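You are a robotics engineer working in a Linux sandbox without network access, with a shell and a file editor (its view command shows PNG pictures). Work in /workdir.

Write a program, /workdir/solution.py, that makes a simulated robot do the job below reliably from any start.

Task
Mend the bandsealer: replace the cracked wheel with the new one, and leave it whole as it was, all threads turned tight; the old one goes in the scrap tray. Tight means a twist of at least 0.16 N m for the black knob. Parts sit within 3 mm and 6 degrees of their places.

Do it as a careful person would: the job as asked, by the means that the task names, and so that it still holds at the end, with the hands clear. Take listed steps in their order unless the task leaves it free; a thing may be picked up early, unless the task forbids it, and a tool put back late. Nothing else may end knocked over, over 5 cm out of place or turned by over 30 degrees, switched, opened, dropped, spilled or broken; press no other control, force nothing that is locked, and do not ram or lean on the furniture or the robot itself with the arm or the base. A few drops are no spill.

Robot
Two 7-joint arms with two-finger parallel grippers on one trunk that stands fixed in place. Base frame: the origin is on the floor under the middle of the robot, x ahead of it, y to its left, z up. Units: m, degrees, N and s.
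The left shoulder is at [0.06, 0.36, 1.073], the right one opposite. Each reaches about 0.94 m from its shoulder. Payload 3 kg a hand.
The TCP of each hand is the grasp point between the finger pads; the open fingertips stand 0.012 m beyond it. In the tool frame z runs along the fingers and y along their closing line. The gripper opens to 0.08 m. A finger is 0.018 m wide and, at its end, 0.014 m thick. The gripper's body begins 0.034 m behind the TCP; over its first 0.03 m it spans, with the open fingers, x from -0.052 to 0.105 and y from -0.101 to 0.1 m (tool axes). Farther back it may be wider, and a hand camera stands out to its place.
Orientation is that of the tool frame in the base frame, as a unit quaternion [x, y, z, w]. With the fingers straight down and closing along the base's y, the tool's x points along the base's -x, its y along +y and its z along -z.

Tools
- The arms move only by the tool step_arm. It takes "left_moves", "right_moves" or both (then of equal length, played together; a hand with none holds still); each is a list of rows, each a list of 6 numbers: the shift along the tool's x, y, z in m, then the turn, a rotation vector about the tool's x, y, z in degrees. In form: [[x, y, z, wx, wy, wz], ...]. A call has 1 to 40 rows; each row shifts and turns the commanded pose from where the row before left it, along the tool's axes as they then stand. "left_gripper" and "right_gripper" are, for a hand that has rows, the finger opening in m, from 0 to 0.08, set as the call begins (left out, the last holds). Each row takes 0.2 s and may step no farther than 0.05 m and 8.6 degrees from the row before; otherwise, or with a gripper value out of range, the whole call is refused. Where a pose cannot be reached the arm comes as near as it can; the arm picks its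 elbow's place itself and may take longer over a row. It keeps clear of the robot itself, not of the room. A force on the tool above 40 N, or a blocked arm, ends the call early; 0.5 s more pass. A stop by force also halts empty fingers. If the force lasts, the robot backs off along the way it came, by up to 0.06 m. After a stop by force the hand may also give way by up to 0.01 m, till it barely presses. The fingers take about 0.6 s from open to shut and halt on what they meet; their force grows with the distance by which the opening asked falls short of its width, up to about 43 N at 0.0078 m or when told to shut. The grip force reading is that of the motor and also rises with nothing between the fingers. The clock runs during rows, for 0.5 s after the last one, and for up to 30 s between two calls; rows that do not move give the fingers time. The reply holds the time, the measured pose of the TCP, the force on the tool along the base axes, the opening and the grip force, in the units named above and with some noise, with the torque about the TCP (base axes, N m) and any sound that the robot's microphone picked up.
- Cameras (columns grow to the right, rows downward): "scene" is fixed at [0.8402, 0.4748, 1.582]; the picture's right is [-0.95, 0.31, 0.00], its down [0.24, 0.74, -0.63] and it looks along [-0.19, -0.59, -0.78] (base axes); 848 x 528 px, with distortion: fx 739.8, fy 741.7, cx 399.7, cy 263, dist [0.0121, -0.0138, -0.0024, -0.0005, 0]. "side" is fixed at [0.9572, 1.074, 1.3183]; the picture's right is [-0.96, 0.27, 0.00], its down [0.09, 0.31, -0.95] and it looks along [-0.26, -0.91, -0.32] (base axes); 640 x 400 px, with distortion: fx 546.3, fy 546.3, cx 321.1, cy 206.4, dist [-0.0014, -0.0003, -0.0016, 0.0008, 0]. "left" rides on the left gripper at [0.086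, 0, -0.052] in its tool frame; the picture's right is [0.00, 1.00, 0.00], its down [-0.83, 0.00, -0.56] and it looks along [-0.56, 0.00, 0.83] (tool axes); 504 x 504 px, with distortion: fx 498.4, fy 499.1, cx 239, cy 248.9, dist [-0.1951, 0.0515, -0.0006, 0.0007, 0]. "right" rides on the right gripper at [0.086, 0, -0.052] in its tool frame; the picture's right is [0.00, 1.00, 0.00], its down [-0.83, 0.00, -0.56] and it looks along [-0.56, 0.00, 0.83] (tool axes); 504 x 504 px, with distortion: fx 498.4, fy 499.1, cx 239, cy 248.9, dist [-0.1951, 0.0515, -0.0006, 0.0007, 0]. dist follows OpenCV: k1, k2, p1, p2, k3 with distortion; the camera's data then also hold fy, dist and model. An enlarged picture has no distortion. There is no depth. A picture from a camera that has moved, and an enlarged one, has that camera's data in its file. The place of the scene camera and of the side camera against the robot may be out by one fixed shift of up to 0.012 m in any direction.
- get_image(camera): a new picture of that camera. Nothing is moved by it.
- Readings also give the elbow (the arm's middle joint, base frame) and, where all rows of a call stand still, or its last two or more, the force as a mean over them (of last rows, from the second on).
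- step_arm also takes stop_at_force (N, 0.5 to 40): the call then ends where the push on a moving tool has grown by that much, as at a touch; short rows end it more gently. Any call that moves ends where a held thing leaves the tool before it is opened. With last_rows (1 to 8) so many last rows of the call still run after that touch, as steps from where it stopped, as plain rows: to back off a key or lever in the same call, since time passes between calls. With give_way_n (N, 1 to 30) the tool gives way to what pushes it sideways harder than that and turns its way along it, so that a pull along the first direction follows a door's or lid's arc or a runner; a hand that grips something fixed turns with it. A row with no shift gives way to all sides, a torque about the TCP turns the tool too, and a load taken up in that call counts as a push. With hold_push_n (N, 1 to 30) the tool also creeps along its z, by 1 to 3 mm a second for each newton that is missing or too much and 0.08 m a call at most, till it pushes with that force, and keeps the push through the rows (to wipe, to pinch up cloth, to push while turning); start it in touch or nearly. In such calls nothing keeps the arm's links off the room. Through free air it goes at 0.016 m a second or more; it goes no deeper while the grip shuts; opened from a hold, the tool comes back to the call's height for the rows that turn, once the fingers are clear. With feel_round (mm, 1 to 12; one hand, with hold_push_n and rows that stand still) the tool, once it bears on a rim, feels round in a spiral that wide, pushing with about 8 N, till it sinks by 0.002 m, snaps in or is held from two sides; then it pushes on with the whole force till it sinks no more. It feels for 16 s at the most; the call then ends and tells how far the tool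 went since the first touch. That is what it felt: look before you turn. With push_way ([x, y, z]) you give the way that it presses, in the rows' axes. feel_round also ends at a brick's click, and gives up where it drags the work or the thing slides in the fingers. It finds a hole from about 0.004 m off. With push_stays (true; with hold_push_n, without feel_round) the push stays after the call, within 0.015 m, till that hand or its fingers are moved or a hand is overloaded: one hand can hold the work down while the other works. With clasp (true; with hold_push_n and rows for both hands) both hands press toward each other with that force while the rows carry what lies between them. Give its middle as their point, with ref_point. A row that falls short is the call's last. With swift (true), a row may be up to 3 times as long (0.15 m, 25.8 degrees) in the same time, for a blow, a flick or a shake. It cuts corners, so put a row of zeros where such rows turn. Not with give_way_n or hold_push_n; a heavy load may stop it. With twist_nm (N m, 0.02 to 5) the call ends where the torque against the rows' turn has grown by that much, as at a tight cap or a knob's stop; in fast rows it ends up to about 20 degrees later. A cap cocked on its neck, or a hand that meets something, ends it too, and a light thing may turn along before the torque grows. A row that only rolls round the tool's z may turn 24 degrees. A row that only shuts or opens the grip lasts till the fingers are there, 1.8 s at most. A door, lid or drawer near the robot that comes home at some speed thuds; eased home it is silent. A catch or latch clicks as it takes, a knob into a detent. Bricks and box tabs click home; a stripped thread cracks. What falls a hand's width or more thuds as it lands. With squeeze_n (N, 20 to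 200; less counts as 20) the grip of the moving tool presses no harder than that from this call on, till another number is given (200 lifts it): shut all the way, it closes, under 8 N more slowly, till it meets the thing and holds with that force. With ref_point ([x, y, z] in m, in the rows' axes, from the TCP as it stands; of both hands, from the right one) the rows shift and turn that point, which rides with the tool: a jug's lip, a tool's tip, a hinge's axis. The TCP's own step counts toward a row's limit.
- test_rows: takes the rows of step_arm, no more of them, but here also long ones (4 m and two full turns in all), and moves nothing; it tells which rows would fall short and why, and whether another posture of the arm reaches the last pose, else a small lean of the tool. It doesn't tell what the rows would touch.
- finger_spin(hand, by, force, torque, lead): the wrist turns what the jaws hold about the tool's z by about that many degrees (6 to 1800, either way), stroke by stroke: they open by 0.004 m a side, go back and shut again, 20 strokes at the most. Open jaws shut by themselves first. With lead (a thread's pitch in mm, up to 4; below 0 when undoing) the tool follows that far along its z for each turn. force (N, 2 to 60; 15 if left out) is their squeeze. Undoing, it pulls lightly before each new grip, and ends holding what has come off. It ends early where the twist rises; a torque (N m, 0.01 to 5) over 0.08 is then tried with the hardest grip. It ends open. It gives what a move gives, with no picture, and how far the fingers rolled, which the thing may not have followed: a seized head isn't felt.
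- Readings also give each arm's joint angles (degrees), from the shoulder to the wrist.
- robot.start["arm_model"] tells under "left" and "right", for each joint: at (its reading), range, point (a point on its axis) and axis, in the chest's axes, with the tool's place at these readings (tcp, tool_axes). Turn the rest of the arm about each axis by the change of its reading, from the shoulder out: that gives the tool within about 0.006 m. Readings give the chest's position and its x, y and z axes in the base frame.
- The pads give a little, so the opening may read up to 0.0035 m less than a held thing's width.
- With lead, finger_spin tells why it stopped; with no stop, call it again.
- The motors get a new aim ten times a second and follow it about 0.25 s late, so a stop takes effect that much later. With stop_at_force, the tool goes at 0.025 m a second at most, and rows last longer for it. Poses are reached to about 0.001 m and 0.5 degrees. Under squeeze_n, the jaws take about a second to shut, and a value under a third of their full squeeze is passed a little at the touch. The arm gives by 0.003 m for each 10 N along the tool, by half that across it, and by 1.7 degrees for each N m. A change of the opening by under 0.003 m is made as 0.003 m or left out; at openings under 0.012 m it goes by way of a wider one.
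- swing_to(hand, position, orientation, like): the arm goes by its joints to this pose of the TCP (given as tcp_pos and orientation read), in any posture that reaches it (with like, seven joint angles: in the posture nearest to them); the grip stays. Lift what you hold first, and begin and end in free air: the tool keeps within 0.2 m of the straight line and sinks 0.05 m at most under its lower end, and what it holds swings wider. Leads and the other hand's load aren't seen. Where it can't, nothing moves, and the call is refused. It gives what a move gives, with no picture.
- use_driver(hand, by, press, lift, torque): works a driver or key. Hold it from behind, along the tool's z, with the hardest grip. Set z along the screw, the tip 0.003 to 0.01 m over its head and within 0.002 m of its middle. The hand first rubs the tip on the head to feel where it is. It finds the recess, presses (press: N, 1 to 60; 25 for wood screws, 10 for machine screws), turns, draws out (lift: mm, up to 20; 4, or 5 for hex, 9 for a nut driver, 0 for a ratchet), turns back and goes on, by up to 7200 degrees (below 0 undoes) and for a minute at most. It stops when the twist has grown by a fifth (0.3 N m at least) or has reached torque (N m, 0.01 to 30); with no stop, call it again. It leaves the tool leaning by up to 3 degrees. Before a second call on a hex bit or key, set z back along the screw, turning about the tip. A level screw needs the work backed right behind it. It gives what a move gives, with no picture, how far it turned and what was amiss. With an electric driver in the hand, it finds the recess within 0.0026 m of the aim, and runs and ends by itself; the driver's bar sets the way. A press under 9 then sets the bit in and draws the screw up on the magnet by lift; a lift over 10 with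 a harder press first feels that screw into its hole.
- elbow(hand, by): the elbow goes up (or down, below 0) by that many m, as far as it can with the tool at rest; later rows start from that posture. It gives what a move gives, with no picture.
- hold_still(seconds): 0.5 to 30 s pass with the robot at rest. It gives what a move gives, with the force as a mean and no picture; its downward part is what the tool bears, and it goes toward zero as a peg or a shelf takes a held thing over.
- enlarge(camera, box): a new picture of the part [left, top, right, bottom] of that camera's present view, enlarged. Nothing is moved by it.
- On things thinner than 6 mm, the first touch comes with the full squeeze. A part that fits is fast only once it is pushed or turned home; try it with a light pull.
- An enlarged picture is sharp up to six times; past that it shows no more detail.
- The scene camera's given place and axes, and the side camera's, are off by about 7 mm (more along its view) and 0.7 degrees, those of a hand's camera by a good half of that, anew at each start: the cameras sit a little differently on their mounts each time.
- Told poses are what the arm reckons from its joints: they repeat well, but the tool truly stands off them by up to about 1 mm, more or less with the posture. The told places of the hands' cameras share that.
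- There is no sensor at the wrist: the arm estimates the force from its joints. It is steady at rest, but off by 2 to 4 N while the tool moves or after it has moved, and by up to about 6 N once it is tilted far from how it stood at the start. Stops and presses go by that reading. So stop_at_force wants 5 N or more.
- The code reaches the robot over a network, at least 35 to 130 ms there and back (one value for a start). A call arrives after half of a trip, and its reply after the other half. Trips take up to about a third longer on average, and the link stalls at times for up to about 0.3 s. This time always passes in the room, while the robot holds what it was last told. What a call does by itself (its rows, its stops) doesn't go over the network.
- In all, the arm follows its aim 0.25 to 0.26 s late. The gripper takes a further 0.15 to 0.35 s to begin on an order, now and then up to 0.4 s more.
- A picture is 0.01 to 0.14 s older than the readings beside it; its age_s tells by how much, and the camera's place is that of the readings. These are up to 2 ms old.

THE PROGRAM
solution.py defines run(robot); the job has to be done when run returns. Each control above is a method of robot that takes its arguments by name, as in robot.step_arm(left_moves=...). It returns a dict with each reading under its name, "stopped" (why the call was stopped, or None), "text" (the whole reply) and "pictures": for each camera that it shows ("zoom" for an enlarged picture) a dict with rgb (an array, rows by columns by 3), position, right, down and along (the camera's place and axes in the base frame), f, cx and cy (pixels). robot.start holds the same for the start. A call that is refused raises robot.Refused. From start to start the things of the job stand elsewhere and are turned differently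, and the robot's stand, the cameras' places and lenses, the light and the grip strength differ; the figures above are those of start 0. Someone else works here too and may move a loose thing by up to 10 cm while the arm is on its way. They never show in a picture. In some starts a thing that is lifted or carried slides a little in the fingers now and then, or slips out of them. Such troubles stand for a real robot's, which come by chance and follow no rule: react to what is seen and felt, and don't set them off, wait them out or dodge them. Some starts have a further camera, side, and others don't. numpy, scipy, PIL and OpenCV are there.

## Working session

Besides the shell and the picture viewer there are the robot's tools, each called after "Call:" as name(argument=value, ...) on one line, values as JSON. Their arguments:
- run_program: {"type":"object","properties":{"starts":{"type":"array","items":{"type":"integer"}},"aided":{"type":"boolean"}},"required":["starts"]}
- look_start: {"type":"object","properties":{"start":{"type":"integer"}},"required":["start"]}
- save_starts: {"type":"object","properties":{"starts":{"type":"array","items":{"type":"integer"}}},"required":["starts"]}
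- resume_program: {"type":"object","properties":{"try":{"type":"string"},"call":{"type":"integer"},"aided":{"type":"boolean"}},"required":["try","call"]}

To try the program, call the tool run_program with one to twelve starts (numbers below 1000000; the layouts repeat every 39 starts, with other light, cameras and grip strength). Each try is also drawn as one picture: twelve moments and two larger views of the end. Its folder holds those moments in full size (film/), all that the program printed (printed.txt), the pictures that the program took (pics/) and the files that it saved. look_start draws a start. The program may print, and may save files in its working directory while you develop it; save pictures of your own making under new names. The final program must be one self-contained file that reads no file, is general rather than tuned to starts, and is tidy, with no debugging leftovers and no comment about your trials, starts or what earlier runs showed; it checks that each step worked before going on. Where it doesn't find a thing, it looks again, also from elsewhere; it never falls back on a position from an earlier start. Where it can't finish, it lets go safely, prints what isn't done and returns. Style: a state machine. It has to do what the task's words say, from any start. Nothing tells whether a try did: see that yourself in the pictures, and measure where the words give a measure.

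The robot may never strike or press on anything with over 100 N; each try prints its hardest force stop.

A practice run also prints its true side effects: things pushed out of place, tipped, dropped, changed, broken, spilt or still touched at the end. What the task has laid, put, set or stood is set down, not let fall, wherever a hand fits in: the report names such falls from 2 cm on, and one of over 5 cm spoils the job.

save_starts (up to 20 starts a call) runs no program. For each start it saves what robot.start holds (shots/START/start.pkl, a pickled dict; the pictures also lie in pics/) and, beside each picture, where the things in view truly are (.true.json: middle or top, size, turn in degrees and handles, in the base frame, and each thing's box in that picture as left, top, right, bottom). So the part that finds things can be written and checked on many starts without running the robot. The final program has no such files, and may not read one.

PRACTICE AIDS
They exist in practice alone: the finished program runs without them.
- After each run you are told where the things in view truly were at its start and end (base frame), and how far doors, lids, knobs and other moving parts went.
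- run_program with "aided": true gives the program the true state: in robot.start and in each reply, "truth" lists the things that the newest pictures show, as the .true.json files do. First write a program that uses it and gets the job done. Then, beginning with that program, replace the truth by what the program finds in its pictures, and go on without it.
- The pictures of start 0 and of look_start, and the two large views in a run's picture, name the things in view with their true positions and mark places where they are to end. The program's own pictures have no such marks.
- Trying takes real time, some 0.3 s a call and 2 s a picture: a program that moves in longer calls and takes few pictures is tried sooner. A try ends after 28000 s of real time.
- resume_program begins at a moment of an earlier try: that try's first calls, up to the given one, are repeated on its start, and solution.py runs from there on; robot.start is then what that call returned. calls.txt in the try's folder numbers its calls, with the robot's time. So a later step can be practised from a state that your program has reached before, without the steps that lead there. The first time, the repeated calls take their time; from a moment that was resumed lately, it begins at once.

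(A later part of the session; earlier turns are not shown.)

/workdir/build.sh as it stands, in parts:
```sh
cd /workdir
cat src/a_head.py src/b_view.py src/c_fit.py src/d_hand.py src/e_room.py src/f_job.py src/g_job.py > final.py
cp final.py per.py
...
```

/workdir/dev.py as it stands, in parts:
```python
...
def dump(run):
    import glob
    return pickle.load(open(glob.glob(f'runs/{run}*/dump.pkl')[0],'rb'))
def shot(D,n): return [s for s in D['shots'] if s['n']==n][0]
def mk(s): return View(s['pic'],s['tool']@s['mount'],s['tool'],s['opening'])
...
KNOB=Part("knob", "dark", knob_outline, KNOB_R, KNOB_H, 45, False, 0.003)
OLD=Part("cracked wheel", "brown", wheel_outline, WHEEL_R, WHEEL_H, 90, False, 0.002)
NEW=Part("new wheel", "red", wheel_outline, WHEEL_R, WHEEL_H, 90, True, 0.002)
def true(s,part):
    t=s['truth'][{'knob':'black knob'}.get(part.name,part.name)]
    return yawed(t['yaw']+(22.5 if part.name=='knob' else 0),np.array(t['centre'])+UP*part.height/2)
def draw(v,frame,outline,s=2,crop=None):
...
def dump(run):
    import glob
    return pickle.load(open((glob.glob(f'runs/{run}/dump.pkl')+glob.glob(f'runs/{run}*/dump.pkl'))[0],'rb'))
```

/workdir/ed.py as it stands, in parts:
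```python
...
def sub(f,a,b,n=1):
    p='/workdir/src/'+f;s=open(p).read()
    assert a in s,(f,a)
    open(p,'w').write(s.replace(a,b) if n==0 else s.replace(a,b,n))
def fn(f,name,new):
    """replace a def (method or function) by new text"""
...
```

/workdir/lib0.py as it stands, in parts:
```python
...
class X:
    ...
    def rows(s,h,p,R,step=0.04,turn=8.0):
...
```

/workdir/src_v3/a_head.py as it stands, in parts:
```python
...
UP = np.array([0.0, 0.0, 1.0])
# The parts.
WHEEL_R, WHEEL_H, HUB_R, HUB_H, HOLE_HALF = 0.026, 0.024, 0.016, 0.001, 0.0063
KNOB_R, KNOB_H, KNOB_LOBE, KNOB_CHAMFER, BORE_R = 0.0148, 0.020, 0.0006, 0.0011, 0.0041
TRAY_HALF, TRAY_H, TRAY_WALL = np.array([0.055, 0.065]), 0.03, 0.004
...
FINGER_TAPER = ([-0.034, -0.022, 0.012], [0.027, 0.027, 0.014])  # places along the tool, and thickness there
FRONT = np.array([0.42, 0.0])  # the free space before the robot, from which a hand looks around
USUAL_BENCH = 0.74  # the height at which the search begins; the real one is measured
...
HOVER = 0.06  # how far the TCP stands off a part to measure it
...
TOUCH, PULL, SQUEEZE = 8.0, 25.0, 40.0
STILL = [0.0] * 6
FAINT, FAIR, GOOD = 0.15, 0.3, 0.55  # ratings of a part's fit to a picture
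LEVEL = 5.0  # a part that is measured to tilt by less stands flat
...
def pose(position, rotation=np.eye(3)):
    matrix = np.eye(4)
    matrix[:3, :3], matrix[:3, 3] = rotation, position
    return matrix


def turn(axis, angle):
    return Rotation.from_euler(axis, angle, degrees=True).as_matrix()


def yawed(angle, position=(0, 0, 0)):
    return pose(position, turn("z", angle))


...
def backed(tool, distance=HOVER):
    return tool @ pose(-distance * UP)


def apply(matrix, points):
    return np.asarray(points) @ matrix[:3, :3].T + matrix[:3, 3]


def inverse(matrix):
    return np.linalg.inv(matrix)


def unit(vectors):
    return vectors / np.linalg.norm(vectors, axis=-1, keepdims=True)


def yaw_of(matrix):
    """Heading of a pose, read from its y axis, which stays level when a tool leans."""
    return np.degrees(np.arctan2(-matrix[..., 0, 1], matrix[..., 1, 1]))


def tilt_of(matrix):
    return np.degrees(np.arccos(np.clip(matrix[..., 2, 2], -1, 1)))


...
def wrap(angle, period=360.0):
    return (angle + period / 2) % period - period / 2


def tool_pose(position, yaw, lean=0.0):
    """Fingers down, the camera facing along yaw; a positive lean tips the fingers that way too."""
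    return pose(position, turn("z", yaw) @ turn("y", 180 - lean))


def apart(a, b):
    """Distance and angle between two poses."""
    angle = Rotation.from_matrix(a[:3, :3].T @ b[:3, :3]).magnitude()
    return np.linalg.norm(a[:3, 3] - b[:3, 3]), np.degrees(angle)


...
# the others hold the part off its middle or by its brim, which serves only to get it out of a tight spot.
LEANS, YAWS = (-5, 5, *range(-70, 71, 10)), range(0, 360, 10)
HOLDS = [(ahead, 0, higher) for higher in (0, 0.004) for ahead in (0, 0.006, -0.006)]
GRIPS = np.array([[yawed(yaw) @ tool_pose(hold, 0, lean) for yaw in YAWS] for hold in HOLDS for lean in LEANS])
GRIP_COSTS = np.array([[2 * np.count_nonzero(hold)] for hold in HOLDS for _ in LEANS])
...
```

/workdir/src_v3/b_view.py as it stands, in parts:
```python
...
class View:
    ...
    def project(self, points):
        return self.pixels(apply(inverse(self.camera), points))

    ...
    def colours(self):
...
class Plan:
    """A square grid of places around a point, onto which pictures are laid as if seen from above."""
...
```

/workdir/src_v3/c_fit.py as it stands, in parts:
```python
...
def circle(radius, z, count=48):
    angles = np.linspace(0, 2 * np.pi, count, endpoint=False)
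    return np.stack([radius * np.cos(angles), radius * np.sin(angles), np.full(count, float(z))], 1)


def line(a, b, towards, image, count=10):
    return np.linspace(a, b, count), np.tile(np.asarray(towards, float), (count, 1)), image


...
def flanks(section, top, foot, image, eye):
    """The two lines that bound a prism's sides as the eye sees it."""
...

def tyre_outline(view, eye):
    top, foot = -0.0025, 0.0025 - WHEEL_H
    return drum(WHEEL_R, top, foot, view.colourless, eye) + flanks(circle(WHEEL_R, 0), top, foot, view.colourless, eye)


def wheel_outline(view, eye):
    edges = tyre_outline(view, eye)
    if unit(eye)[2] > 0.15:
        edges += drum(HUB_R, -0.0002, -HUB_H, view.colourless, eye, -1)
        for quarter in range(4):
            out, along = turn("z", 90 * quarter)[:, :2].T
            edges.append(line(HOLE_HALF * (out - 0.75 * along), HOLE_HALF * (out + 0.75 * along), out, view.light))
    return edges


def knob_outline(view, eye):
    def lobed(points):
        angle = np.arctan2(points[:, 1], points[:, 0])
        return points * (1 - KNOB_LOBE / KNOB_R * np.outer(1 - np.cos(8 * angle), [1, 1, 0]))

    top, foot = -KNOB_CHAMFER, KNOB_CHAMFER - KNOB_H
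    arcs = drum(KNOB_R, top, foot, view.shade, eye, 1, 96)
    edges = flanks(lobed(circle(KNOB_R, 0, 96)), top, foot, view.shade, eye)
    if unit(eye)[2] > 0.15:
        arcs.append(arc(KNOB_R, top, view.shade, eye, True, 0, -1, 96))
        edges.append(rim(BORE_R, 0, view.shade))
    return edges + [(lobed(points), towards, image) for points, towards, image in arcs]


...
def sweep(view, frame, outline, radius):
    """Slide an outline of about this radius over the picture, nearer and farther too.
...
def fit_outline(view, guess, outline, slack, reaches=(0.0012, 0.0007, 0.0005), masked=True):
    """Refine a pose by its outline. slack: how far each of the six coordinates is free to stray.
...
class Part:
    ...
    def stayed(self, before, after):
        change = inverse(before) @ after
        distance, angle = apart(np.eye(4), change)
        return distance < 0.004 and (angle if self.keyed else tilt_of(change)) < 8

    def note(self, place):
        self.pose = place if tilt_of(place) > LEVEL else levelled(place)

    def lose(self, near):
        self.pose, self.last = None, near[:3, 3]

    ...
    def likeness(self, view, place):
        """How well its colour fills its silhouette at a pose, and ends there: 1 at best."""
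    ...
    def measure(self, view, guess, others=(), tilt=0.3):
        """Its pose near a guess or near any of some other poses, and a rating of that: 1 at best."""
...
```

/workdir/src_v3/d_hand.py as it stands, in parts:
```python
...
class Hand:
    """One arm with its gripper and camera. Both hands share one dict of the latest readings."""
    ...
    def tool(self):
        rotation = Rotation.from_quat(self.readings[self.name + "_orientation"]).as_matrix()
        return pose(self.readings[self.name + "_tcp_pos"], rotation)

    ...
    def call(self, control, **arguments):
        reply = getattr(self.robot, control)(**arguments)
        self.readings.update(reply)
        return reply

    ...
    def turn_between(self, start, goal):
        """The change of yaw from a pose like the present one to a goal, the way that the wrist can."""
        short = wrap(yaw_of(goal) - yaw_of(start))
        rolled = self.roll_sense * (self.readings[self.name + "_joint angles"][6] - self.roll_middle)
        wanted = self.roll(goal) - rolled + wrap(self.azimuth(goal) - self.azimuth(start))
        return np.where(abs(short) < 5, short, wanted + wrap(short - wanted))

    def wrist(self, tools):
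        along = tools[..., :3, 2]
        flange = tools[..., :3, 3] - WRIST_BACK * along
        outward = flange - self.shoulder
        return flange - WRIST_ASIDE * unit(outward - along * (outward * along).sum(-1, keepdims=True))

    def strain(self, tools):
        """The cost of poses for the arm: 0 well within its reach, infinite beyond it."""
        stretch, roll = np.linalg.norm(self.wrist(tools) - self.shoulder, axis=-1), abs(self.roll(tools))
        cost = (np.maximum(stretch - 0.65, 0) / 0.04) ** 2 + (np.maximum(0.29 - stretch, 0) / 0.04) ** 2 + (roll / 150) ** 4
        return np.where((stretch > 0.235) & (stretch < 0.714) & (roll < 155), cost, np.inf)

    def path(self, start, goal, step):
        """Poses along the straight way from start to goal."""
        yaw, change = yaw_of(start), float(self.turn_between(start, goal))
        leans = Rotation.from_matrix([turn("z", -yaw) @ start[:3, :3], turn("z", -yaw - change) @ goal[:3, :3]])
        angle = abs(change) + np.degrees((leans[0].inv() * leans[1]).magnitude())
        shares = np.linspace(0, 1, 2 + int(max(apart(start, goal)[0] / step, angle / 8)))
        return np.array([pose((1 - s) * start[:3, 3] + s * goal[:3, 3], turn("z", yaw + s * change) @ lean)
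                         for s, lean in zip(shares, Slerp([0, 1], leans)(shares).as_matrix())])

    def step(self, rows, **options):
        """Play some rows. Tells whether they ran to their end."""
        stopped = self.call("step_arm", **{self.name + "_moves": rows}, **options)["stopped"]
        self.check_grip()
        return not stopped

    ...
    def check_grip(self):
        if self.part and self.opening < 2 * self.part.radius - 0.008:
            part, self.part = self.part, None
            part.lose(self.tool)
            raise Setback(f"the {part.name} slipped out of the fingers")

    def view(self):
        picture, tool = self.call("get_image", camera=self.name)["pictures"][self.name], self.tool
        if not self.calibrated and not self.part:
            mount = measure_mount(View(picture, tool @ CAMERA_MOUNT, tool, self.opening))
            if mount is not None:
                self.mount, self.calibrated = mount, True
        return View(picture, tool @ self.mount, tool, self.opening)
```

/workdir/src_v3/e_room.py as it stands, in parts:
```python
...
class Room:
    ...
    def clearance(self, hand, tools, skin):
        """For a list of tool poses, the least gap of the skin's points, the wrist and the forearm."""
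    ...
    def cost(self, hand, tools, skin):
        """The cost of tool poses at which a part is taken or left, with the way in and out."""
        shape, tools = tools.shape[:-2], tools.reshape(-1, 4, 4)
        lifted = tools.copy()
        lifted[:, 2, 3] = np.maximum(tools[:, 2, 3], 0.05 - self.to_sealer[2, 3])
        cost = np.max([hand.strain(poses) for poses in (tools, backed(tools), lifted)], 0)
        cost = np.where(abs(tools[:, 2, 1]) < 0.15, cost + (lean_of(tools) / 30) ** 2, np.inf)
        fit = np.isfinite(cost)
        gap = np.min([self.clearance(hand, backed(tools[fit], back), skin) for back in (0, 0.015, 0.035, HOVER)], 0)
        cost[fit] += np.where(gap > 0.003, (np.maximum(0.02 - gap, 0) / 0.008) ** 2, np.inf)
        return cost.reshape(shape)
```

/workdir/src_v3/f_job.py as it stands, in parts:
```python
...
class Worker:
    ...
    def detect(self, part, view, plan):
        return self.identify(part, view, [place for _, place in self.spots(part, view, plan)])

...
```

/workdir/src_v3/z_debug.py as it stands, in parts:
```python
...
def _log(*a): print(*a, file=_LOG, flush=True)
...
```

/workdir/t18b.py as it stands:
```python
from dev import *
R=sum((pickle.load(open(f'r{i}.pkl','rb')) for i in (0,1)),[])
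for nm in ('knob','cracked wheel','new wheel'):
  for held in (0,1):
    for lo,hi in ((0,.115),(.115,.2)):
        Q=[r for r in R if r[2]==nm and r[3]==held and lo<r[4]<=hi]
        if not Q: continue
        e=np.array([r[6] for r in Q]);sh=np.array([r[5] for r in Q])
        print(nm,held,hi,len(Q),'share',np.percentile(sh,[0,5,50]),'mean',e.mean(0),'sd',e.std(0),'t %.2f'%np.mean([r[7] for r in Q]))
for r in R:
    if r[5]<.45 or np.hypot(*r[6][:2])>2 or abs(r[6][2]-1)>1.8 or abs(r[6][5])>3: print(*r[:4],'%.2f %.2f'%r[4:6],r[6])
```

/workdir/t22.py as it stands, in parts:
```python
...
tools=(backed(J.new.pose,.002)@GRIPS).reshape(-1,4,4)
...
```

```bash
cd /workdir && cat > e1.py <<'E'
from ed import *
sub('a_head.py','''WHEEL_R, WHEEL_H, HUB_R, HUB_H, HOLE_HALF = 0.026, 0.024, 0.016, 0.001, 0.0063
''','''WHEEL_R, WHEEL_H, TYRE_CHAMFER = 0.026, 0.024, 0.0015
HUB_R, HUB_H, HOLE_HALF = 0.016, 0.001, 0.0063
''')
fn('c_fit.py','arc','''
def arc(radius, z, image, eye, near, side, sign=1, count=48, chamfer=0.0):
    """The half of a cylinder's upper (side 1) or lower (side -1) rim that is near the eye, or the other half."""
    points, outward = circle(radius, z, count), circle(1.0, 0, count)
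    facing, elevation = ((eye - points) * outward).sum(1), abs(eye[2] - z)
    points -= chamfer * np.where((abs(facing) > elevation)[:, None], outward, side * UP)
    facing *= 1 if near else -1
    order = np.roll(np.arange(count), -facing.argmin())
    order = order[facing[order] > 0]
    return points[order], sign * (outward[order] * (abs(unit(eye)[2]) > 0.15) + 0.2 * side * UP), image
''')
fn('c_fit.py','drum','''
def drum(radius, top, foot, image, eye, **style):
    """The two arcs that bound a cylinder as the eye sees it."""
    return [arc(radius, top, image, eye, eye[2] < top, 1, **style),
            arc(radius, foot, image, eye, eye[2] > foot, -1, **style)]
''')
fn('c_fit.py','tyre_outline','''
def tyre_outline(view, eye):
    top, foot = -HUB_H, HUB_H - WHEEL_H
    return (drum(WHEEL_R, top, foot, view.colourless, eye, chamfer=TYRE_CHAMFER)
            + flanks(circle(WHEEL_R, 0), top - TYRE_CHAMFER, foot + TYRE_CHAMFER, view.colourless, eye))
''')
sub('c_fit.py','drum(HUB_R, -0.0002, -HUB_H, view.colourless, eye, -1)','drum(HUB_R, -0.0002, -HUB_H, view.colourless, eye, sign=-1)')
sub('c_fit.py','drum(KNOB_R, top, foot, view.shade, eye, 1, 96)','drum(KNOB_R, 0, -KNOB_H, view.shade, eye, count=96, chamfer=KNOB_CHAMFER)')
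sub('c_fit.py','arc(KNOB_R, top, view.shade, eye, True, 0, -1, 96)','arc(KNOB_R, top, view.shade, eye, True, 0, sign=-1, count=96)')
sub('a_head.py','''LEANS, YAWS = (-5, 5, *range(-70, 71, 10)), range(0, 360, 10)''','''LEANS, YAWS = (-35, -25, -5, 5, 25, 35, *range(-70, 71, 10)), range(0, 360, 10)''')
sub('a_head.py','''GRIPS = np.array([[yawed(yaw) @ tool_pose(hold, 0, lean) for yaw in YAWS] for hold in HOLDS for lean in LEANS])''',
'''GRIPS = np.array([[yawed(yaw) @ backed(tool_pose(hold - PAD_MIDDLE * UP, 0, lean), PAD_MIDDLE) for yaw in YAWS]
                  for hold in HOLDS for lean in LEANS])''')
sub('a_head.py','''FRONT = np.array''','''PAD_MIDDLE = 0.005  # the middle of the pads' contact with a part lies this far beyond the TCP
FRONT = np.array''')
sub('d_hand.py','''    def strain(self, tools):
        """The cost of poses for the arm: 0 well within its reach, infinite beyond it."""
        stretch, roll = np.linalg.norm(self.wrist(tools) - self.shoulder, axis=-1), abs(self.roll(tools))
''','''    def stretch(self, tools):
        return np.linalg.norm(self.wrist(tools) - self.shoulder, axis=-1)

    def strain(self, tools):
        """The cost of poses for the arm: 0 well within its reach, infinite beyond it."""
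        stretch, roll = self.stretch(tools), abs(self.roll(tools))
''')
fn('d_hand.py','path','''
    def path(self, start, goal, step):
        """Poses along the straight way from start to goal, drawn in where that would be out of reach."""
        yaw, change = yaw_of(start), float(self.turn_between(start, goal))
        leans = Rotation.from_matrix([turn("z", -yaw) @ start[:3, :3], turn("z", -yaw - change) @ goal[:3, :3]])
        angle = abs(change) + np.degrees((leans[0].inv() * leans[1]).magnitude())
        shares = np.linspace(0, 1, 2 + int(max(apart(start, goal)[0] / step, angle / 8)))
        poses = np.array([pose((1 - s) * start[:3, 3] + s * goal[:3, 3], turn("z", yaw + s * change) @ lean)
                          for s, lean in zip(shares, Slerp([0, 1], leans)(shares).as_matrix())])
        stretch = self.stretch(poses)
        excess = np.maximum(stretch - max(stretch[0], stretch[-1], 0.7), 0)
        poses[:, :3, 3] += excess[:, None] * unit(self.shoulder - self.wrist(poses))
        return poses
''')
sub('e_room.py','''        fit = np.isfinite(cost)
        gap = np.min([self.clearance(hand, backed(tools[fit], back), skin) for back in (0, 0.015, 0.035, HOVER)], 0)
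        cost[fit] += np.where(gap > 0.003, (np.maximum(0.02 - gap, 0) / 0.008) ** 2, np.inf)
        return cost.reshape(shape)
''','''        gap = np.where(np.isfinite(cost), 0.02, 0)
        for back in (0, 0.015, 0.035, HOVER):
            free = gap > 0
            gap[free] = np.minimum(gap[free], self.clearance(hand, backed(tools[free], back), skin))
        return np.where(gap > 0, cost + ((0.02 - gap) / 0.008) ** 2 + 10 * (gap < 0.003), np.inf).reshape(shape)
''')
E
python3 e1.py && sh build.sh && export OMP_NUM_THREADS=1 && (python3 t18.py 017 0 & python3 t18.py 017 1; wait) && python3 t18b.py && python3 t22.py | head -8
```

```text
1449 final.py
knob 0 0.115 10 share [0.47 0.48 0.58] mean [-0.24 -0.04  1.09 -0.17 -0.27 -0.1 ] sd [0.23 0.38 0.35 0.44 0.28 0.35] t 0.34
knob 0 0.2 121 share [0.31 0.41 0.63] mean [-0.16  0.36  1.25  0.13 -0.15  0.08] sd [0.34 0.53 0.56 0.27 0.22 0.39] t 0.33
knob 1 0.115 22 share [0.6  0.68 0.74] mean [-0.2   0.13  1.01  0.2  -0.28  0.08] sd [0.5  0.6  0.35 0.66 0.33 0.43] t 0.37
cracked wheel 0 0.115 12 share [0.66 0.73 0.83] mean [ 0.22 -0.    0.76 -0.22  0.05  0.56] sd [0.46 0.31 0.34 0.27 0.15 1.33] t 0.48
cracked wheel 0 0.2 24 share [0.53 0.56 0.75] mean [ 0.32 -0.    0.41  0.01 -0.08  0.  ] sd [0.56 0.72 0.37 0.34 0.17 0.32] t 0.39
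cracked wheel 1 0.115 22 share [0.67 0.7  0.75] mean [ 0.06 -0.06  0.39 -0.13 -0.1  -0.09] sd [0.45 0.69 0.53 0.4  0.27 0.74] t 0.48
new wheel 0 0.115 19 share [0.56 0.58 0.78] mean [-0.05  0.22  0.79 -0.02  0.01  2.67] sd [ 0.71  0.66  0.42  0.33  0.51 15.78] t 0.46
new wheel 0 0.2 37 share [0.38 0.72 0.82] mean [ 0.14  0.13  0.51 -0.   -0.02  0.12] sd [0.71 0.66 0.38 0.17 0.22 1.24] t 0.39
new wheel 1 0.115 15 share [0.41 0.53 0.86] mean [ 0.11  0.03  0.79  0.02 -0.01 -0.24] sd [0.47 0.6  0.48 0.41 0.54 1.9 ] t 0.48
017_start0 37 knob False 0.17 0.62 [0.23 0.83 2.84 0.49 0.16 0.43]
017_start14 37 knob False 0.17 0.56 [-0.11  0.32  2.99  0.59 -0.72  0.23]
017_start31 120 new wheel False 0.14 0.89 [-1.52 -1.57 -0.18  0.22 -0.06  0.37]
017_start5 75 cracked wheel False 0.11 0.66 [-0.75 -0.12  1.09  0.06  0.08  4.89]
017_start10 95 new wheel False 0.11 0.79 [-0.4  -0.17  1.54  0.05 -0.06 -3.79]
017_start20 122 new wheel True 0.11 0.41 [ 0.28 -0.07  0.29 -0.26  0.37  0.4 ]
017_start20 132 new wheel False 0.14 0.87 [ 0.06  0.07  0.57  0.09  0.07 -3.87]
017_start27 50 knob False 0.12 0.41 [-0.31  1.08  1.13 -0.08 -0.29 -0.4 ]
017_start27 55 knob False 0.12 0.41 [-0.11  1.05  1.76  0.08 -0.13 -0.62]
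017_start27 60 knob False 0.12 0.40 [-0.26  1.25  0.99  0.09 -0.11 -0.12]
017_start27 96 new wheel False 0.14 0.38 [ 0.67  0.64  0.79 -0.23  0.2  -0.12]
017_start27 151 knob False 0.12 0.34 [-0.44  1.66  1.23 -0.05  0.27 -1.2 ]
017_start27 156 knob False 0.12 0.33 [-0.34  1.23  1.36 -0.1   0.02 -0.4 ]
017_start27 161 knob False 0.12 0.31 [-0.35  1.01  1.04 -0.03 -0.08 -0.36]
017_start27 166 knob False 0.12 0.36 [-0.24  1.25  1.76 -0.09  0.08 -0.3 ]
017_start34 102 new wheel False 0.11 0.58 [-1.57 -1.01  1.38  0.07 -0.27 10.78]
017_start34 107 new wheel True 0.11 0.58 [-1.11 -0.4   1.48  0.16 -0.33 -6.38]
017_start34 132 new wheel False 0.14 0.74 [ 0.03  0.58  0.26 -0.02 -0.18  5.98]
017_start7 101 new wheel False 0.10 0.79 [  0.14   0.48   0.73  -0.06  -0.12 -38.25]
017_start7 123 new wheel False 0.10 0.77 [ 0.05  0.63  0.77  0.04 -0.11 43.13]
017_start7 135 new wheel False 0.10 0.78 [ 0.85  0.02  1.   -0.37  0.66 37.53]
[-0.33  0.15 -0.07]
(-0.006, 0, 0.004) 30 yaw 25 gap 0.010 strain 2.6 skin 0.01 [-0.01  0.03  0.01]
(-0.006, 0, 0.004) 30 yaw 15 gap 0.004 strain 2.1 skin 0.004 [-0.01  0.03  0.01]
(-0.006, 0, 0) 30 yaw 15 gap 0.004 strain 2.2 skin 0.004 [-0.01  0.03  0.01]
(0, 0, 0) 50 yaw -35 gap 0.000 strain 1.5 skin 0.0 [-0.01  0.03 -0.03]
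(0, 0, 0) -30 yaw 155 gap 0.000 strain 3.5 skin 0.0 [-0.01 -0.03 -0.01]
(0, 0, 0) -35 yaw 155 gap 0.000 strain 3.0 skin 0.0 [-0.01 -0.03 -0.  ]
(0, 0, 0) 60 yaw -45 gap 0.000 strain 1.8 skin 0.0 [-0.01  0.03 -0.03]
```

```bash
cd /workdir && cat > t23.py <<'E'
from dev import *
import sys
T=[]
for a in sys.argv[1:]:
    r,n,nm=a.split(':');s=shot(dump(r.replace('_','_start')),int(n));v=mk(s);p=dict(k=KNOB,o=OLD,n=NEW)[nm];g=true(s,p)
    F,rt=p.measure(v,g);print(a,'rating %.2f like %.2f'%(rt,p.likeness(v,F)))
    im=draw(v,F,p.outline,2,crop=400)
    m=cv2.resize(v.colours[p.colour].astype(np.uint8)*255,None,fx=2,fy=2);c=(v.project(apply(F,[0,0,-.01]))*2).astype(int);c=np.clip(c,200,808)
    T.append(np.vstack([im,np.dstack([m[c[1]-200:c[1]+200,c[0]-200:c[0]+200]]*3)]))
cv2.imwrite('v/a.jpg',np.hstack(T))
E
OMP_NUM_THREADS=1 python3 t23.py 017_27:161:k 017_27:96:n 017_20:122:n 017_26:40:k
```

```text
017_27:161:k rating 0.31 like 0.38
017_27:96:n rating 0.37 like 0.51
017_20:122:n rating 0.41 like 0.56
017_26:40:k rating 0.70 like 0.79
```

View /workdir/v/a.jpg

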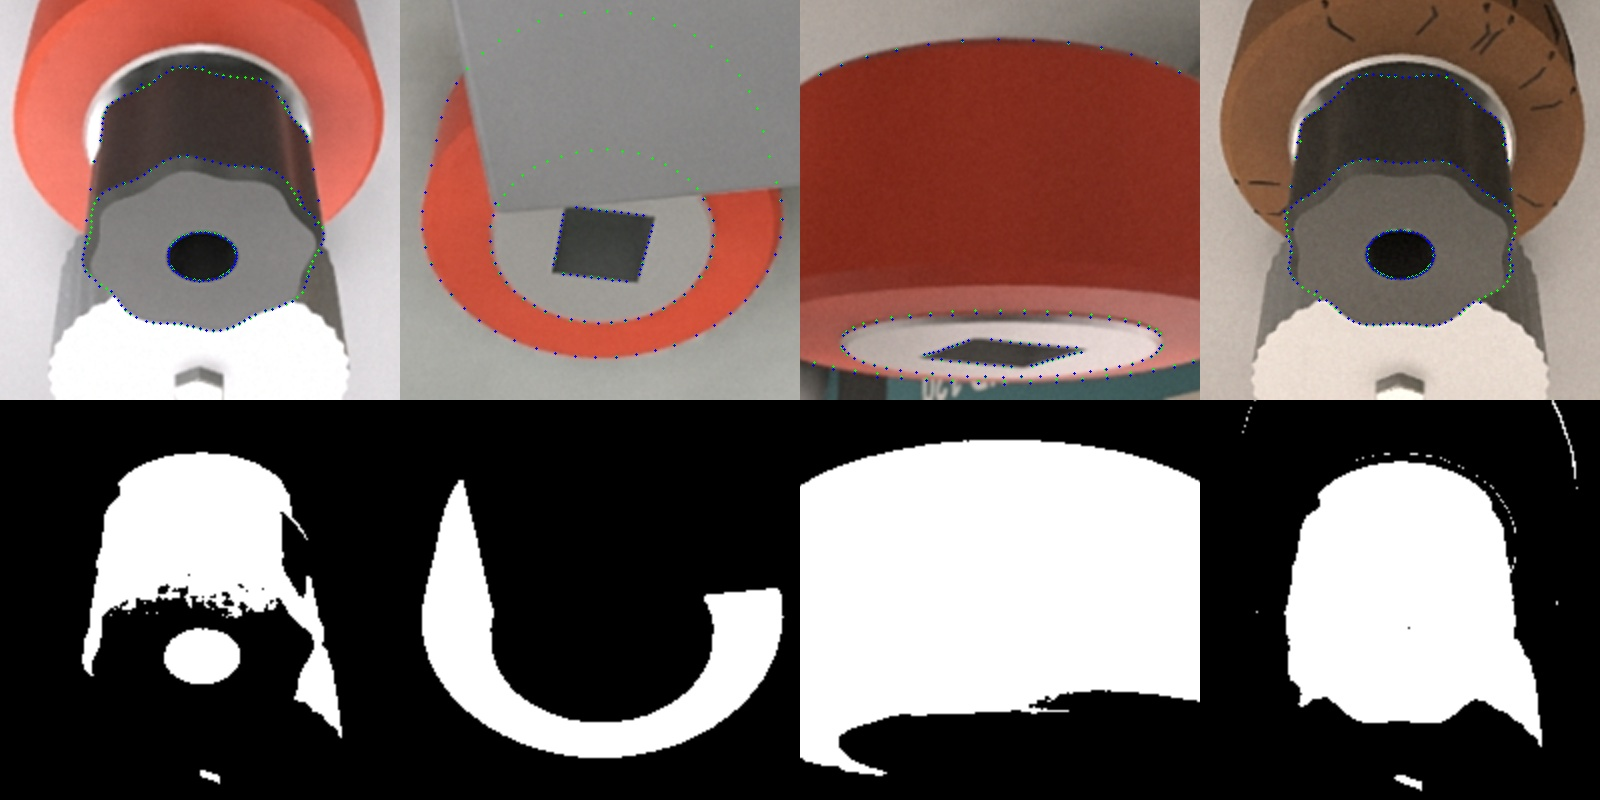

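```bash
cd /workdir && cat > e2.py <<'E'
from ed import *
fn('f_job.py','refine','''
    def refine(self, part, view=None):
        """Measure a part from close by. Tells whether it is about where it was thought to be."""
        def credit(fit):
            return fit[1] * (2 if part.stayed(expected, fit[0]) else 1)

        view, expected = view or self.hand.view(), part.pose
        best = part.measure(view, expected)
        if credit(best) < GOOD:
            best = max([best, *self.detect(part, view, Plan(expected[:2, 3], 0.12))], key=credit)
        if credit(best) < FAIR:
            part.lose(expected)
            return False
        part.note(best[0])
        return part.stayed(expected, part.pose)
''')
fn('c_fit.py','measure','''
    def measure(self, view, guess, others=(), tilt=0.3):
        """Its pose near a guess or near any of some other poses, and a rating of that: 1 at best."""
        def likeliest(starts, count):
            swept = [sweep(view, start, self.outline, self.radius) for start in starts]
            return [place for _, place in sorted(swept, key=lambda item: -item[0])[:count]]

        def fit(start):
            place, share = fit_outline(view, start, self.outline, [0.003] * 3 + [tilt, tilt, self.symmetry / 6])
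            return place, share * self.likeness(view, place)

        tilt = 5.0 if len(others) or tilt_of(guess) > LEVEL else tilt
        places = likeliest([guess, *others], 2 + len(others) // 10) if len(others) else [guess]
        turns = [yawed(self.symmetry * quarter / 4) for quarter in range(4)]
        fits = [fit(guess)] + [fit(start) for place in places for start in likeliest([place @ t for t in turns], 2)]
        found, rating = fit(max(fits, key=lambda item: item[1] * (1.1 if item is fits[0] else 1))[0])
        if found[:3, 2] @ guess[:3, 2] < 0:
            found = found @ self.flip
        turned = yaw_of(inverse(guess) @ found)
        return found @ yawed(wrap(turned, self.symmetry) - turned), rating
''')
E
python3 e2.py && sh build.sh && export OMP_NUM_THREADS=1 && (python3 t18.py 017 0 & python3 t18.py 017 1; wait) && python3 t18b.py
```

```text
1453 final.py
knob 0 0.115 10 share [0.47 0.48 0.58] mean [-0.25 -0.04  1.1  -0.18 -0.29 -0.09] sd [0.23 0.37 0.35 0.47 0.29 0.36] t 0.42
knob 0 0.2 121 share [0.31 0.41 0.63] mean [-0.15  0.36  1.23  0.14 -0.17  0.08] sd [0.33 0.52 0.57 0.3  0.24 0.34] t 0.36
knob 1 0.115 22 share [0.6  0.68 0.73] mean [-0.2   0.12  1.01  0.21 -0.29  0.05] sd [0.51 0.6  0.37 0.7  0.35 0.42] t 0.40
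cracked wheel 0 0.115 12 share [0.73 0.75 0.83] mean [ 0.29 -0.    0.7  -0.26  0.05  0.13] sd [0.38 0.32 0.33 0.3  0.17 0.2 ] t 0.56
cracked wheel 0 0.2 24 share [0.53 0.56 0.75] mean [ 0.36  0.01  0.29  0.   -0.1   0.06] sd [0.58 0.76 0.37 0.39 0.2  0.28] t 0.42
cracked wheel 1 0.115 22 share [0.62 0.64 0.74] mean [ 0.04 -0.08  0.34 -0.2  -0.14 -0.16] sd [0.48 0.71 0.5  0.45 0.31 0.55] t 0.57
new wheel 0 0.115 19 share [0.56 0.59 0.78] mean [-0.02  0.2   0.69 -0.02 -0.06  1.68] sd [ 0.65  0.68  0.35  0.35  0.54 15.23] t 0.54
new wheel 0 0.2 37 share [0.37 0.72 0.82] mean [ 0.16  0.12  0.45  0.01 -0.03  0.01] sd [0.69 0.66 0.39 0.21 0.24 0.4 ] t 0.41
new wheel 1 0.115 15 share [0.41 0.53 0.86] mean [ 0.22 -0.1   0.67  0.    0.    0.09] sd [0.41 0.62 0.41 0.47 0.58 0.57] t 0.57
017_start0 37 knob False 0.17 0.60 [0.2  0.85 2.9  0.57 0.19 0.48]
017_start14 37 knob False 0.17 0.56 [-0.12  0.33  3.01  0.64 -0.8   0.27]
017_start31 120 new wheel False 0.14 0.89 [-1.52 -1.58 -0.19  0.25 -0.07  0.35]
017_start20 122 new wheel True 0.11 0.41 [ 0.28 -0.12  0.28 -0.25  0.43 -0.01]
017_start27 50 knob False 0.12 0.41 [-0.31  1.08  1.13 -0.09 -0.33 -0.42]
017_start27 55 knob False 0.12 0.41 [-0.11  1.06  1.77  0.09 -0.15 -0.64]
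017_start27 60 knob False 0.12 0.40 [-0.25  1.26  1.    0.1  -0.14 -0.16]
017_start27 96 new wheel False 0.14 0.37 [ 0.75  0.63  0.71 -0.22  0.21 -0.1 ]
017_start27 151 knob False 0.12 0.35 [-0.4   1.43  0.96 -0.08  0.14 -0.67]
017_start27 156 knob False 0.12 0.33 [-0.34  1.23  1.35 -0.12  0.03 -0.41]
017_start27 161 knob False 0.12 0.31 [-0.36  1.01  1.04 -0.05 -0.1  -0.32]
017_start27 166 knob False 0.12 0.36 [-0.24  1.24  1.76 -0.11  0.1  -0.33]
017_start7 101 new wheel False 0.10 0.78 [ 0.06  0.49  0.75 -0.05 -0.2  43.74]
017_start7 123 new wheel False 0.10 0.79 [  0.14   0.63   0.78   0.08  -0.08 -42.04]
017_start7 135 new wheel False 0.10 0.60 [ 0.87  0.05  0.54 -0.18  0.09 27.8 ]
```

```bash
cd /workdir && cat > e3.py <<'E'
from ed import *
sub('c_fit.py','''        turned = yaw_of(inverse(guess) @ found)
        return found @ yawed(wrap(turned, self.symmetry) - turned), rating''','''        turned, face_seen = yaw_of(inverse(guess) @ found), not side_on(apply(inverse(found), view.camera[:3, 3]))
        return found @ yawed(wrap(turned, self.symmetry) * face_seen - turned), rating''')
sub('c_fit.py','''outward[order] * (abs(unit(eye)[2]) > 0.15)''','''outward[order] * (not side_on(eye))''')
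sub('c_fit.py','''    if unit(eye)[2] > 0.15:''','''    if not side_on(eye):''',0)
sub('c_fit.py','''def line(a, b''','''def side_on(eye):
    """Whether an eye, given in a part's frame, is too low to make out its face."""
    return abs(unit(eye)[2]) < 0.15


def line(a, b''')
E
python3 e3.py && cat > src/z_fault.py <<'E'

# ---- fault injection
import zlib
_F = dict(n=0)
_step0 = Hand.step
def _step(self, rows, **options):
    if "rng" not in _F:
        _F["rng"] = np.random.default_rng(zlib.crc32(np.asarray(self.robot.start["pictures"]["scene"]["rgb"]).tobytes()) + _SEED)
    rng = _F["rng"]
    if self.part and not options and _F["n"] < 2 and rng.random() < _P[self.part.name] and _J[0].state.name != "RECOVER":
        _F["n"] += 1; k = int(rng.integers(1, len(rows) + 1))
        self.call("step_arm", **{self.name + "_moves": rows[:k]})
        self.call("step_arm", **{self.name + "_moves": [STILL], self.name + "_gripper": self.opening + 0.005})
        self.call("step_arm", **{self.name + "_moves": [STILL] * 3})
        self.call("step_arm", **{self.name + "_moves": [STILL], self.name + "_gripper": 0.0}, squeeze_n=SQUEEZE)
        print("INJECT", self.part.name, "call", _N[0], "at", apply(inverse(_J[0].sealer), self.tool[:3, 3]).round(3).tolist()); _log("INJECT")
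        self.check_grip()
        return False
    return _step0(self, rows, **options)
Hand.step = _step
_SEED = 0
_P = {"knob": 0.16, "cracked wheel": 0.12, "new wheel": 0.16}
E
cat > build.sh <<'E'
cd /workdir
cat src/a_head.py src/b_view.py src/c_fit.py src/d_hand.py src/e_room.py src/f_job.py src/g_job.py > final.py
cp final.py per.py
if [ "$1" = final ]; then cp final.py solution.py; elif [ "$1" = fault ]; then cat final.py src/z_debug.py src/z_fault.py > solution.py; else cat final.py src/z_debug.py > solution.py; fi
python3 -m py_compile solution.py; wc -l final.py
E
sh build.sh fault
```

```text
1458 final.py
```

Call:
run_program(starts=[26,7,1,2,3,4,6,8,9,11,12,13], aided=true)

```text
start 26: the program ran to its end; ended at 558 s after 142 calls; force stops 0; side effects: none; picture: runs/018_start26/film.png
truly, at the start (base frame, m): new wheel middle [0.923, 0.259, 0.752], turned -105.0 degrees; black knob middle [0.588, 0.134, 0.846], turned -135.0 degrees; cracked wheel middle [0.588, 0.134, 0.824], turned -135.0 degrees; band scrap top [0.548, -0.071, 0.744], turned -155.0 degrees; band sealer leaflet middle [0.804, -0.118, 0.873], turned -141.0 degrees; scrap tray middle [0.548, -0.071, 0.755], turned -155.0 degrees
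truly, at the end (base frame, m): new wheel middle [0.923, 0.259, 0.752], turned -105.0 degrees; black knob middle [0.584, 0.064, 0.82], turned 48.0 degrees; cracked wheel middle [0.588, 0.134, 0.824], turned -135.0 degrees; band scrap top [0.548, -0.071, 0.744], turned -155.0 degrees
INJECT knob call 63 at [0.012, 0.014, 0.043]
Could not put the knob aside: the knob slipped out of the fingers.
Could not put the knob aside: the knob cannot be reached.
Could not put the knob aside: the knob cannot be reached.
Could not put the knob aside: the knob cannot be reached.
Could not put the knob aside: the knob cannot be reached.
Not done: put the knob aside; pull the cracked wheel off; put the cracked wheel in the scrap tray; put the new wheel on the shaft; start the knob on its thread; turn the knob tight; check the work.
{'PARK_KNOB': 6} END

start 7: the program ran to its end; ended at 759 s after 248 calls; force stops 0; side effects: none; picture: runs/018_start7/film.png
truly, at the start (base frame, m): new wheel middle [0.902, 0.192, 0.752], turned -62.0 degrees; black knob middle [0.588, 0.134, 0.846], turned -135.0 degrees; cracked wheel middle [0.588, 0.134, 0.824], turned -135.0 degrees; band scrap top [0.548, -0.109, 0.744], turned -117.0 degrees; scrap tray middle [0.548, -0.109, 0.755], turned -117.0 degrees
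truly, at the end (base frame, m): new wheel middle [0.587, 0.134, 0.824], turned 135.0 degrees; black knob middle [0.588, 0.134, 0.846], turned -157.0 degrees; cracked wheel middle [0.544, -0.116, 0.756], turned 112.0 degrees; band scrap top [0.546, -0.115, 0.744], turned -114.0 degrees
Could not put the cracked wheel in the scrap tray: the cracked wheel slipped out of the fingers.
Could not put the new wheel on the shaft: the new wheel cannot be put down as it is held.
Could not put the new wheel on the shaft: the new wheel slipped out of the fingers.
INJECT knob call 206 at [-0.0, -0.002, 0.052]
Could not start the knob on its thread: the knob slipped out of the fingers.
The new wheel is on, the knob is tight, and the cracked wheel lies in the scrap tray.
{'SCRAP_OLD': 2, 'FIT_NEW': 3, 'START_KNOB': 2} END

start 1: the program ran to its end; ended at 576 s after 143 calls; force stops 0; side effects: none; picture: runs/018_start1/film.png
truly, at the start (base frame, m): new wheel middle [0.706, 0.311, 0.752], turned -22.0 degrees; black knob middle [0.552, 0.169, 0.846], turned -135.0 degrees; cracked wheel middle [0.552, 0.169, 0.824], turned -135.0 degrees; band scrap top [0.481, -0.012, 0.744], turned -125.0 degrees; scrap tray middle [0.481, -0.012, 0.755], turned -125.0 degrees
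truly, at the end (base frame, m): new wheel middle [0.552, 0.169, 0.824], turned 135.0 degrees; black knob middle [0.552, 0.169, 0.846], turned -123.0 degrees; cracked wheel middle [0.482, -0.014, 0.756], turned -96.0 degrees; band scrap top [0.481, -0.013, 0.744], turned -125.0 degrees
The new wheel is on, the knob is tight, and the cracked wheel lies in the scrap tray.
{} END

start 2: the program ran to its end; ended at 607 s after 144 calls; force stops 0; side effects: none; picture: runs/018_start2/film.png
truly, at the start (base frame, m): new wheel middle [0.813, -0.384, 0.752], turned 31.0 degrees; black knob middle [0.66, -0.171, 0.846], turned 180.0 degrees; cracked wheel middle [0.66, -0.171, 0.824], turned -180.0 degrees; band scrap top [0.481, -0.346, 0.744], turned -148.0 degrees; scrap tray middle [0.481, -0.346, 0.755], turned -148.0 degrees; band sealer leaflet middle [0.717, -0.567, 0.873], turned 178.0 degrees
truly, at the end (base frame, m): new wheel middle [0.66, -0.171, 0.824], turned -90.0 degrees; black knob middle [0.66, -0.171, 0.846], turned -57.0 degrees; cracked wheel middle [0.481, -0.347, 0.756], turned -116.0 degrees; band scrap top [0.481, -0.346, 0.744], turned -148.0 degrees; scrap tray middle [0.481, -0.346, 0.755], turned -148.0 degrees
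The new wheel is on, the knob is tight, and the cracked wheel lies in the scrap tray.
{} END

start 3: the program ran to its end; ended at 366 s after 107 calls; force stops 0; side effects: none; picture: runs/018_start3/film.png
truly, at the start (base frame, m): new wheel middle [0.525, -0.489, 0.752], turned 71.0 degrees; black knob middle [0.51, -0.321, 0.846], turned 180.0 degrees; cracked wheel middle [0.51, -0.321, 0.824], turned -180.0 degrees; band scrap top [0.365, -0.472, 0.744], turned -155.0 degrees; scrap tray middle [0.365, -0.472, 0.755], turned -155.0 degrees; band sealer leaflet middle [0.548, -0.724, 0.873], turned -179.0 degrees
truly, at the end (base frame, m): new wheel middle [0.525, -0.489, 0.752], turned 71.0 degrees; black knob middle [0.455, -0.389, 0.816], turned 85.0 degrees; cracked wheel middle [0.51, -0.321, 0.824], turned -180.0 degrees; band scrap top [0.365, -0.472, 0.744], turned -155.0 degrees; scrap tray middle [0.365, -0.472, 0.755], turned -155.0 degrees
INJECT knob call 64 at [0.055, 0.068, 0.038]
Could not put the knob aside: the knob slipped out of the fingers.
Could not put the knob aside: the right hand stopped 105 mm short.
Could not put the knob aside: the right hand stopped 103 mm short.
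Could not put the knob aside: the right hand stopped 104 mm short.
Could not put the knob aside: the right hand stopped 103 mm short.
Not done: put the knob aside; pull the cracked wheel off; put the cracked wheel in the scrap tray; put the new wheel on the shaft; start the knob on its thread; turn the knob tight; check the work.
{'PARK_KNOB': 6} END

start 4: the program ran to its end; ended at 636 s after 173 calls; force stops 0; side effects: none; picture: runs/018_start4/film.png
truly, at the start (base frame, m): new wheel middle [0.798, 0.31, 0.752], turned 10.0 degrees; black knob middle [0.623, 0.099, 0.846], turned -135.0 degrees; cracked wheel middle [0.623, 0.099, 0.824], turned -135.0 degrees; band scrap top [0.578, -0.162, 0.744], turned -154.0 degrees; scrap tray middle [0.578, -0.162, 0.755], turned -154.0 degrees
truly, at the end (base frame, m): new wheel middle [0.623, 0.099, 0.824], turned 44.0 degrees; black knob middle [0.623, 0.099, 0.846], turned -24.0 degrees; cracked wheel middle [0.58, -0.165, 0.756], turned -123.0 degrees; band scrap top [0.578, -0.162, 0.744], turned -154.0 degrees
INJECT knob call 120 at [0.049, 0.059, 0.034]
Could not start the knob on its thread: the knob slipped out of the fingers.
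The new wheel is on, the knob is tight, and the cracked wheel lies in the scrap tray.
{'START_KNOB': 2} END

start 6: the program ran to its end; ended at 761 s after 231 calls; force stops 0; side effects: none; picture: runs/018_start6/film.png
truly, at the start (base frame, m): new wheel middle [0.732, 0.06, 0.752], turned -65.0 degrees; black knob middle [0.588, 0.134, 0.846], turned -135.0 degrees; cracked wheel middle [0.588, 0.134, 0.824], turned -135.0 degrees; band scrap top [0.531, -0.111, 0.744], turned -128.0 degrees; band sealer leaflet middle [0.821, -0.14, 0.873], turned -128.0 degrees; scrap tray middle [0.531, -0.111, 0.755], turned -128.0 degrees
truly, at the end (base frame, m): new wheel middle [0.588, 0.134, 0.824], turned -45.0 degrees; black knob middle [0.588, 0.134, 0.846], turned 167.0 degrees; cracked wheel middle [0.53, -0.115, 0.756], turned 152.0 degrees; band scrap top [0.531, -0.111, 0.744], turned -128.0 degrees
INJECT knob call 65 at [0.046, 0.058, 0.04]
Could not put the knob aside: the knob slipped out of the fingers.
INJECT cracked wheel call 110 at [0.161, 0.097, 0.052]
Could not put the cracked wheel in the scrap tray: the cracked wheel slipped out of the fingers.
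Could not put the new wheel on the shaft: the new wheel slipped out of the fingers.
The new wheel is on, the knob is tight, and the cracked wheel lies in the scrap tray.
{'PARK_KNOB': 2, 'SCRAP_OLD': 2, 'FIT_NEW': 2} END

start 8: the program ran to its end; ended at 661 s after 178 calls; force stops 0; side effects: none; picture: runs/018_start8/film.png
truly, at the start (base frame, m): new wheel middle [0.839, 0.169, 0.752], turned 145.0 degrees; black knob middle [0.588, 0.134, 0.846], turned -135.0 degrees; cracked wheel middle [0.588, 0.134, 0.824], turned -135.0 degrees; band scrap top [0.471, -0.05, 0.744], turned -116.0 degrees; band sealer leaflet middle [0.767, -0.143, 0.873], turned -138.0 degrees; scrap tray middle [0.471, -0.05, 0.755], turned -116.0 degrees
truly, at the end (base frame, m): new wheel middle [0.587, 0.134, 0.824], turned -42.0 degrees; black knob middle [0.588, 0.134, 0.846], turned -32.0 degrees; cracked wheel middle [0.473, -0.052, 0.756], turned 103.0 degrees; band scrap top [0.471, -0.051, 0.744], turned -116.0 degrees
INJECT cracked wheel call 79 at [0.08, 0.019, 0.047]
Could not put the cracked wheel in the scrap tray: the cracked wheel slipped out of the fingers.
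The new wheel is on, the knob is tight, and the cracked wheel lies in the scrap tray.
{'SCRAP_OLD': 2} END

start 9: the program ran to its end; ended at 710 s after 200 calls; force stops 0; side effects: none; picture: runs/018_start9/film.png
truly, at the start (base frame, m): new wheel middle [0.801, 0.331, 0.752], turned -161.0 degrees; black knob middle [0.552, 0.24, 0.846], turned -135.0 degrees; cracked wheel middle [0.552, 0.24, 0.824], turned -135.0 degrees; band scrap top [0.489, 0.009, 0.744], turned -143.0 degrees; scrap tray middle [0.489, 0.009, 0.755], turned -143.0 degrees
truly, at the end (base frame, m): new wheel middle [0.552, 0.24, 0.824], turned 135.0 degrees; black knob middle [0.552, 0.24, 0.846], turned -143.0 degrees; cracked wheel middle [0.496, 0.008, 0.756], turned -114.0 degrees; band scrap top [0.488, 0.009, 0.744], turned -143.0 degrees
INJECT knob call 66 at [0.065, 0.078, 0.022]
Could not put the knob aside: the knob slipped out of the fingers.
INJECT cracked wheel call 116 at [0.207, 0.12, -0.033]
Could not put the cracked wheel in the scrap tray: the cracked wheel slipped out of the fingers.
The new wheel is on, the knob is tight, and the cracked wheel lies in the scrap tray.
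{'PARK_KNOB': 2, 'SCRAP_OLD': 2} END

start 11: the program ran to its end; ended at 590 s after 147 calls; force stops 0; side effects: none; picture: runs/018_start11/film.png
truly, at the start (base frame, m): new wheel middle [0.885, 0.278, 0.752], turned 20.0 degrees; black knob middle [0.623, 0.169, 0.846], turned -135.0 degrees; cracked wheel middle [0.623, 0.169, 0.824], turned -135.0 degrees; band scrap top [0.53, -0.024, 0.744], turned -141.0 degrees; band sealer leaflet middle [0.87, -0.116, 0.873], turned -143.0 degrees; scrap tray middle [0.53, -0.024, 0.755], turned -141.0 degrees
truly, at the end (base frame, m): new wheel middle [0.624, 0.169, 0.824], turned -45.0 degrees; black knob middle [0.623, 0.169, 0.846], turned -48.0 degrees; cracked wheel middle [0.532, -0.026, 0.756], turned -111.0 degrees; band scrap top [0.531, -0.025, 0.744], turned -141.0 degrees
The new wheel is on, the knob is tight, and the cracked wheel lies in the scrap tray.
{} END

start 12: the program ran to its end; ended at 634 s after 169 calls; force stops 0; side effects: none; picture: runs/018_start12/film.png
truly, at the start (base frame, m): new wheel middle [0.8, 0.19, 0.752], turned 44.0 degrees; black knob middle [0.588, 0.134, 0.846], turned -135.0 degrees; cracked wheel middle [0.588, 0.134, 0.824], turned -135.0 degrees; band scrap top [0.481, -0.067, 0.744], turned -127.0 degrees; band sealer leaflet middle [0.796, -0.09, 0.873], turned -135.0 degrees; scrap tray middle [0.481, -0.067, 0.755], turned -127.0 degrees
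truly, at the end (base frame, m): new wheel middle [0.587, 0.134, 0.824], turned -135.0 degrees; black knob middle [0.588, 0.134, 0.846], turned -22.0 degrees; cracked wheel middle [0.482, -0.07, 0.756], turned -96.0 degrees; band scrap top [0.482, -0.067, 0.744], turned -127.0 degrees
Could not put the new wheel on the shaft: the new wheel slipped out of the fingers.
The new wheel is on, the knob is tight, and the cracked wheel lies in the scrap tray.
{'FIT_NEW': 2} END

start 13: the program ran to its end; ended at 609 s after 158 calls; force stops 0; side effects: none; picture: runs/018_start13/film.png
truly, at the start (base frame, m): new wheel middle [0.804, 0.313, 0.752], turned -116.0 degrees; black knob middle [0.588, 0.205, 0.846], turned -135.0 degrees; cracked wheel middle [0.588, 0.205, 0.824], turned -135.0 degrees; band scrap top [0.53, 0.018, 0.744], turned -134.0 degrees; scrap tray middle [0.53, 0.018, 0.755], turned -134.0 degrees
truly, at the end (base frame, m): new wheel middle [0.588, 0.205, 0.824], turned 45.0 degrees; black knob middle [0.588, 0.205, 0.846], turned -14.0 degrees; cracked wheel middle [0.531, 0.02, 0.756], turned -105.0 degrees; band scrap top [0.53, 0.017, 0.744], turned -134.0 degrees
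The new wheel is on, the knob is tight, and the cracked wheel lies in the scrap tray.
{} END
```

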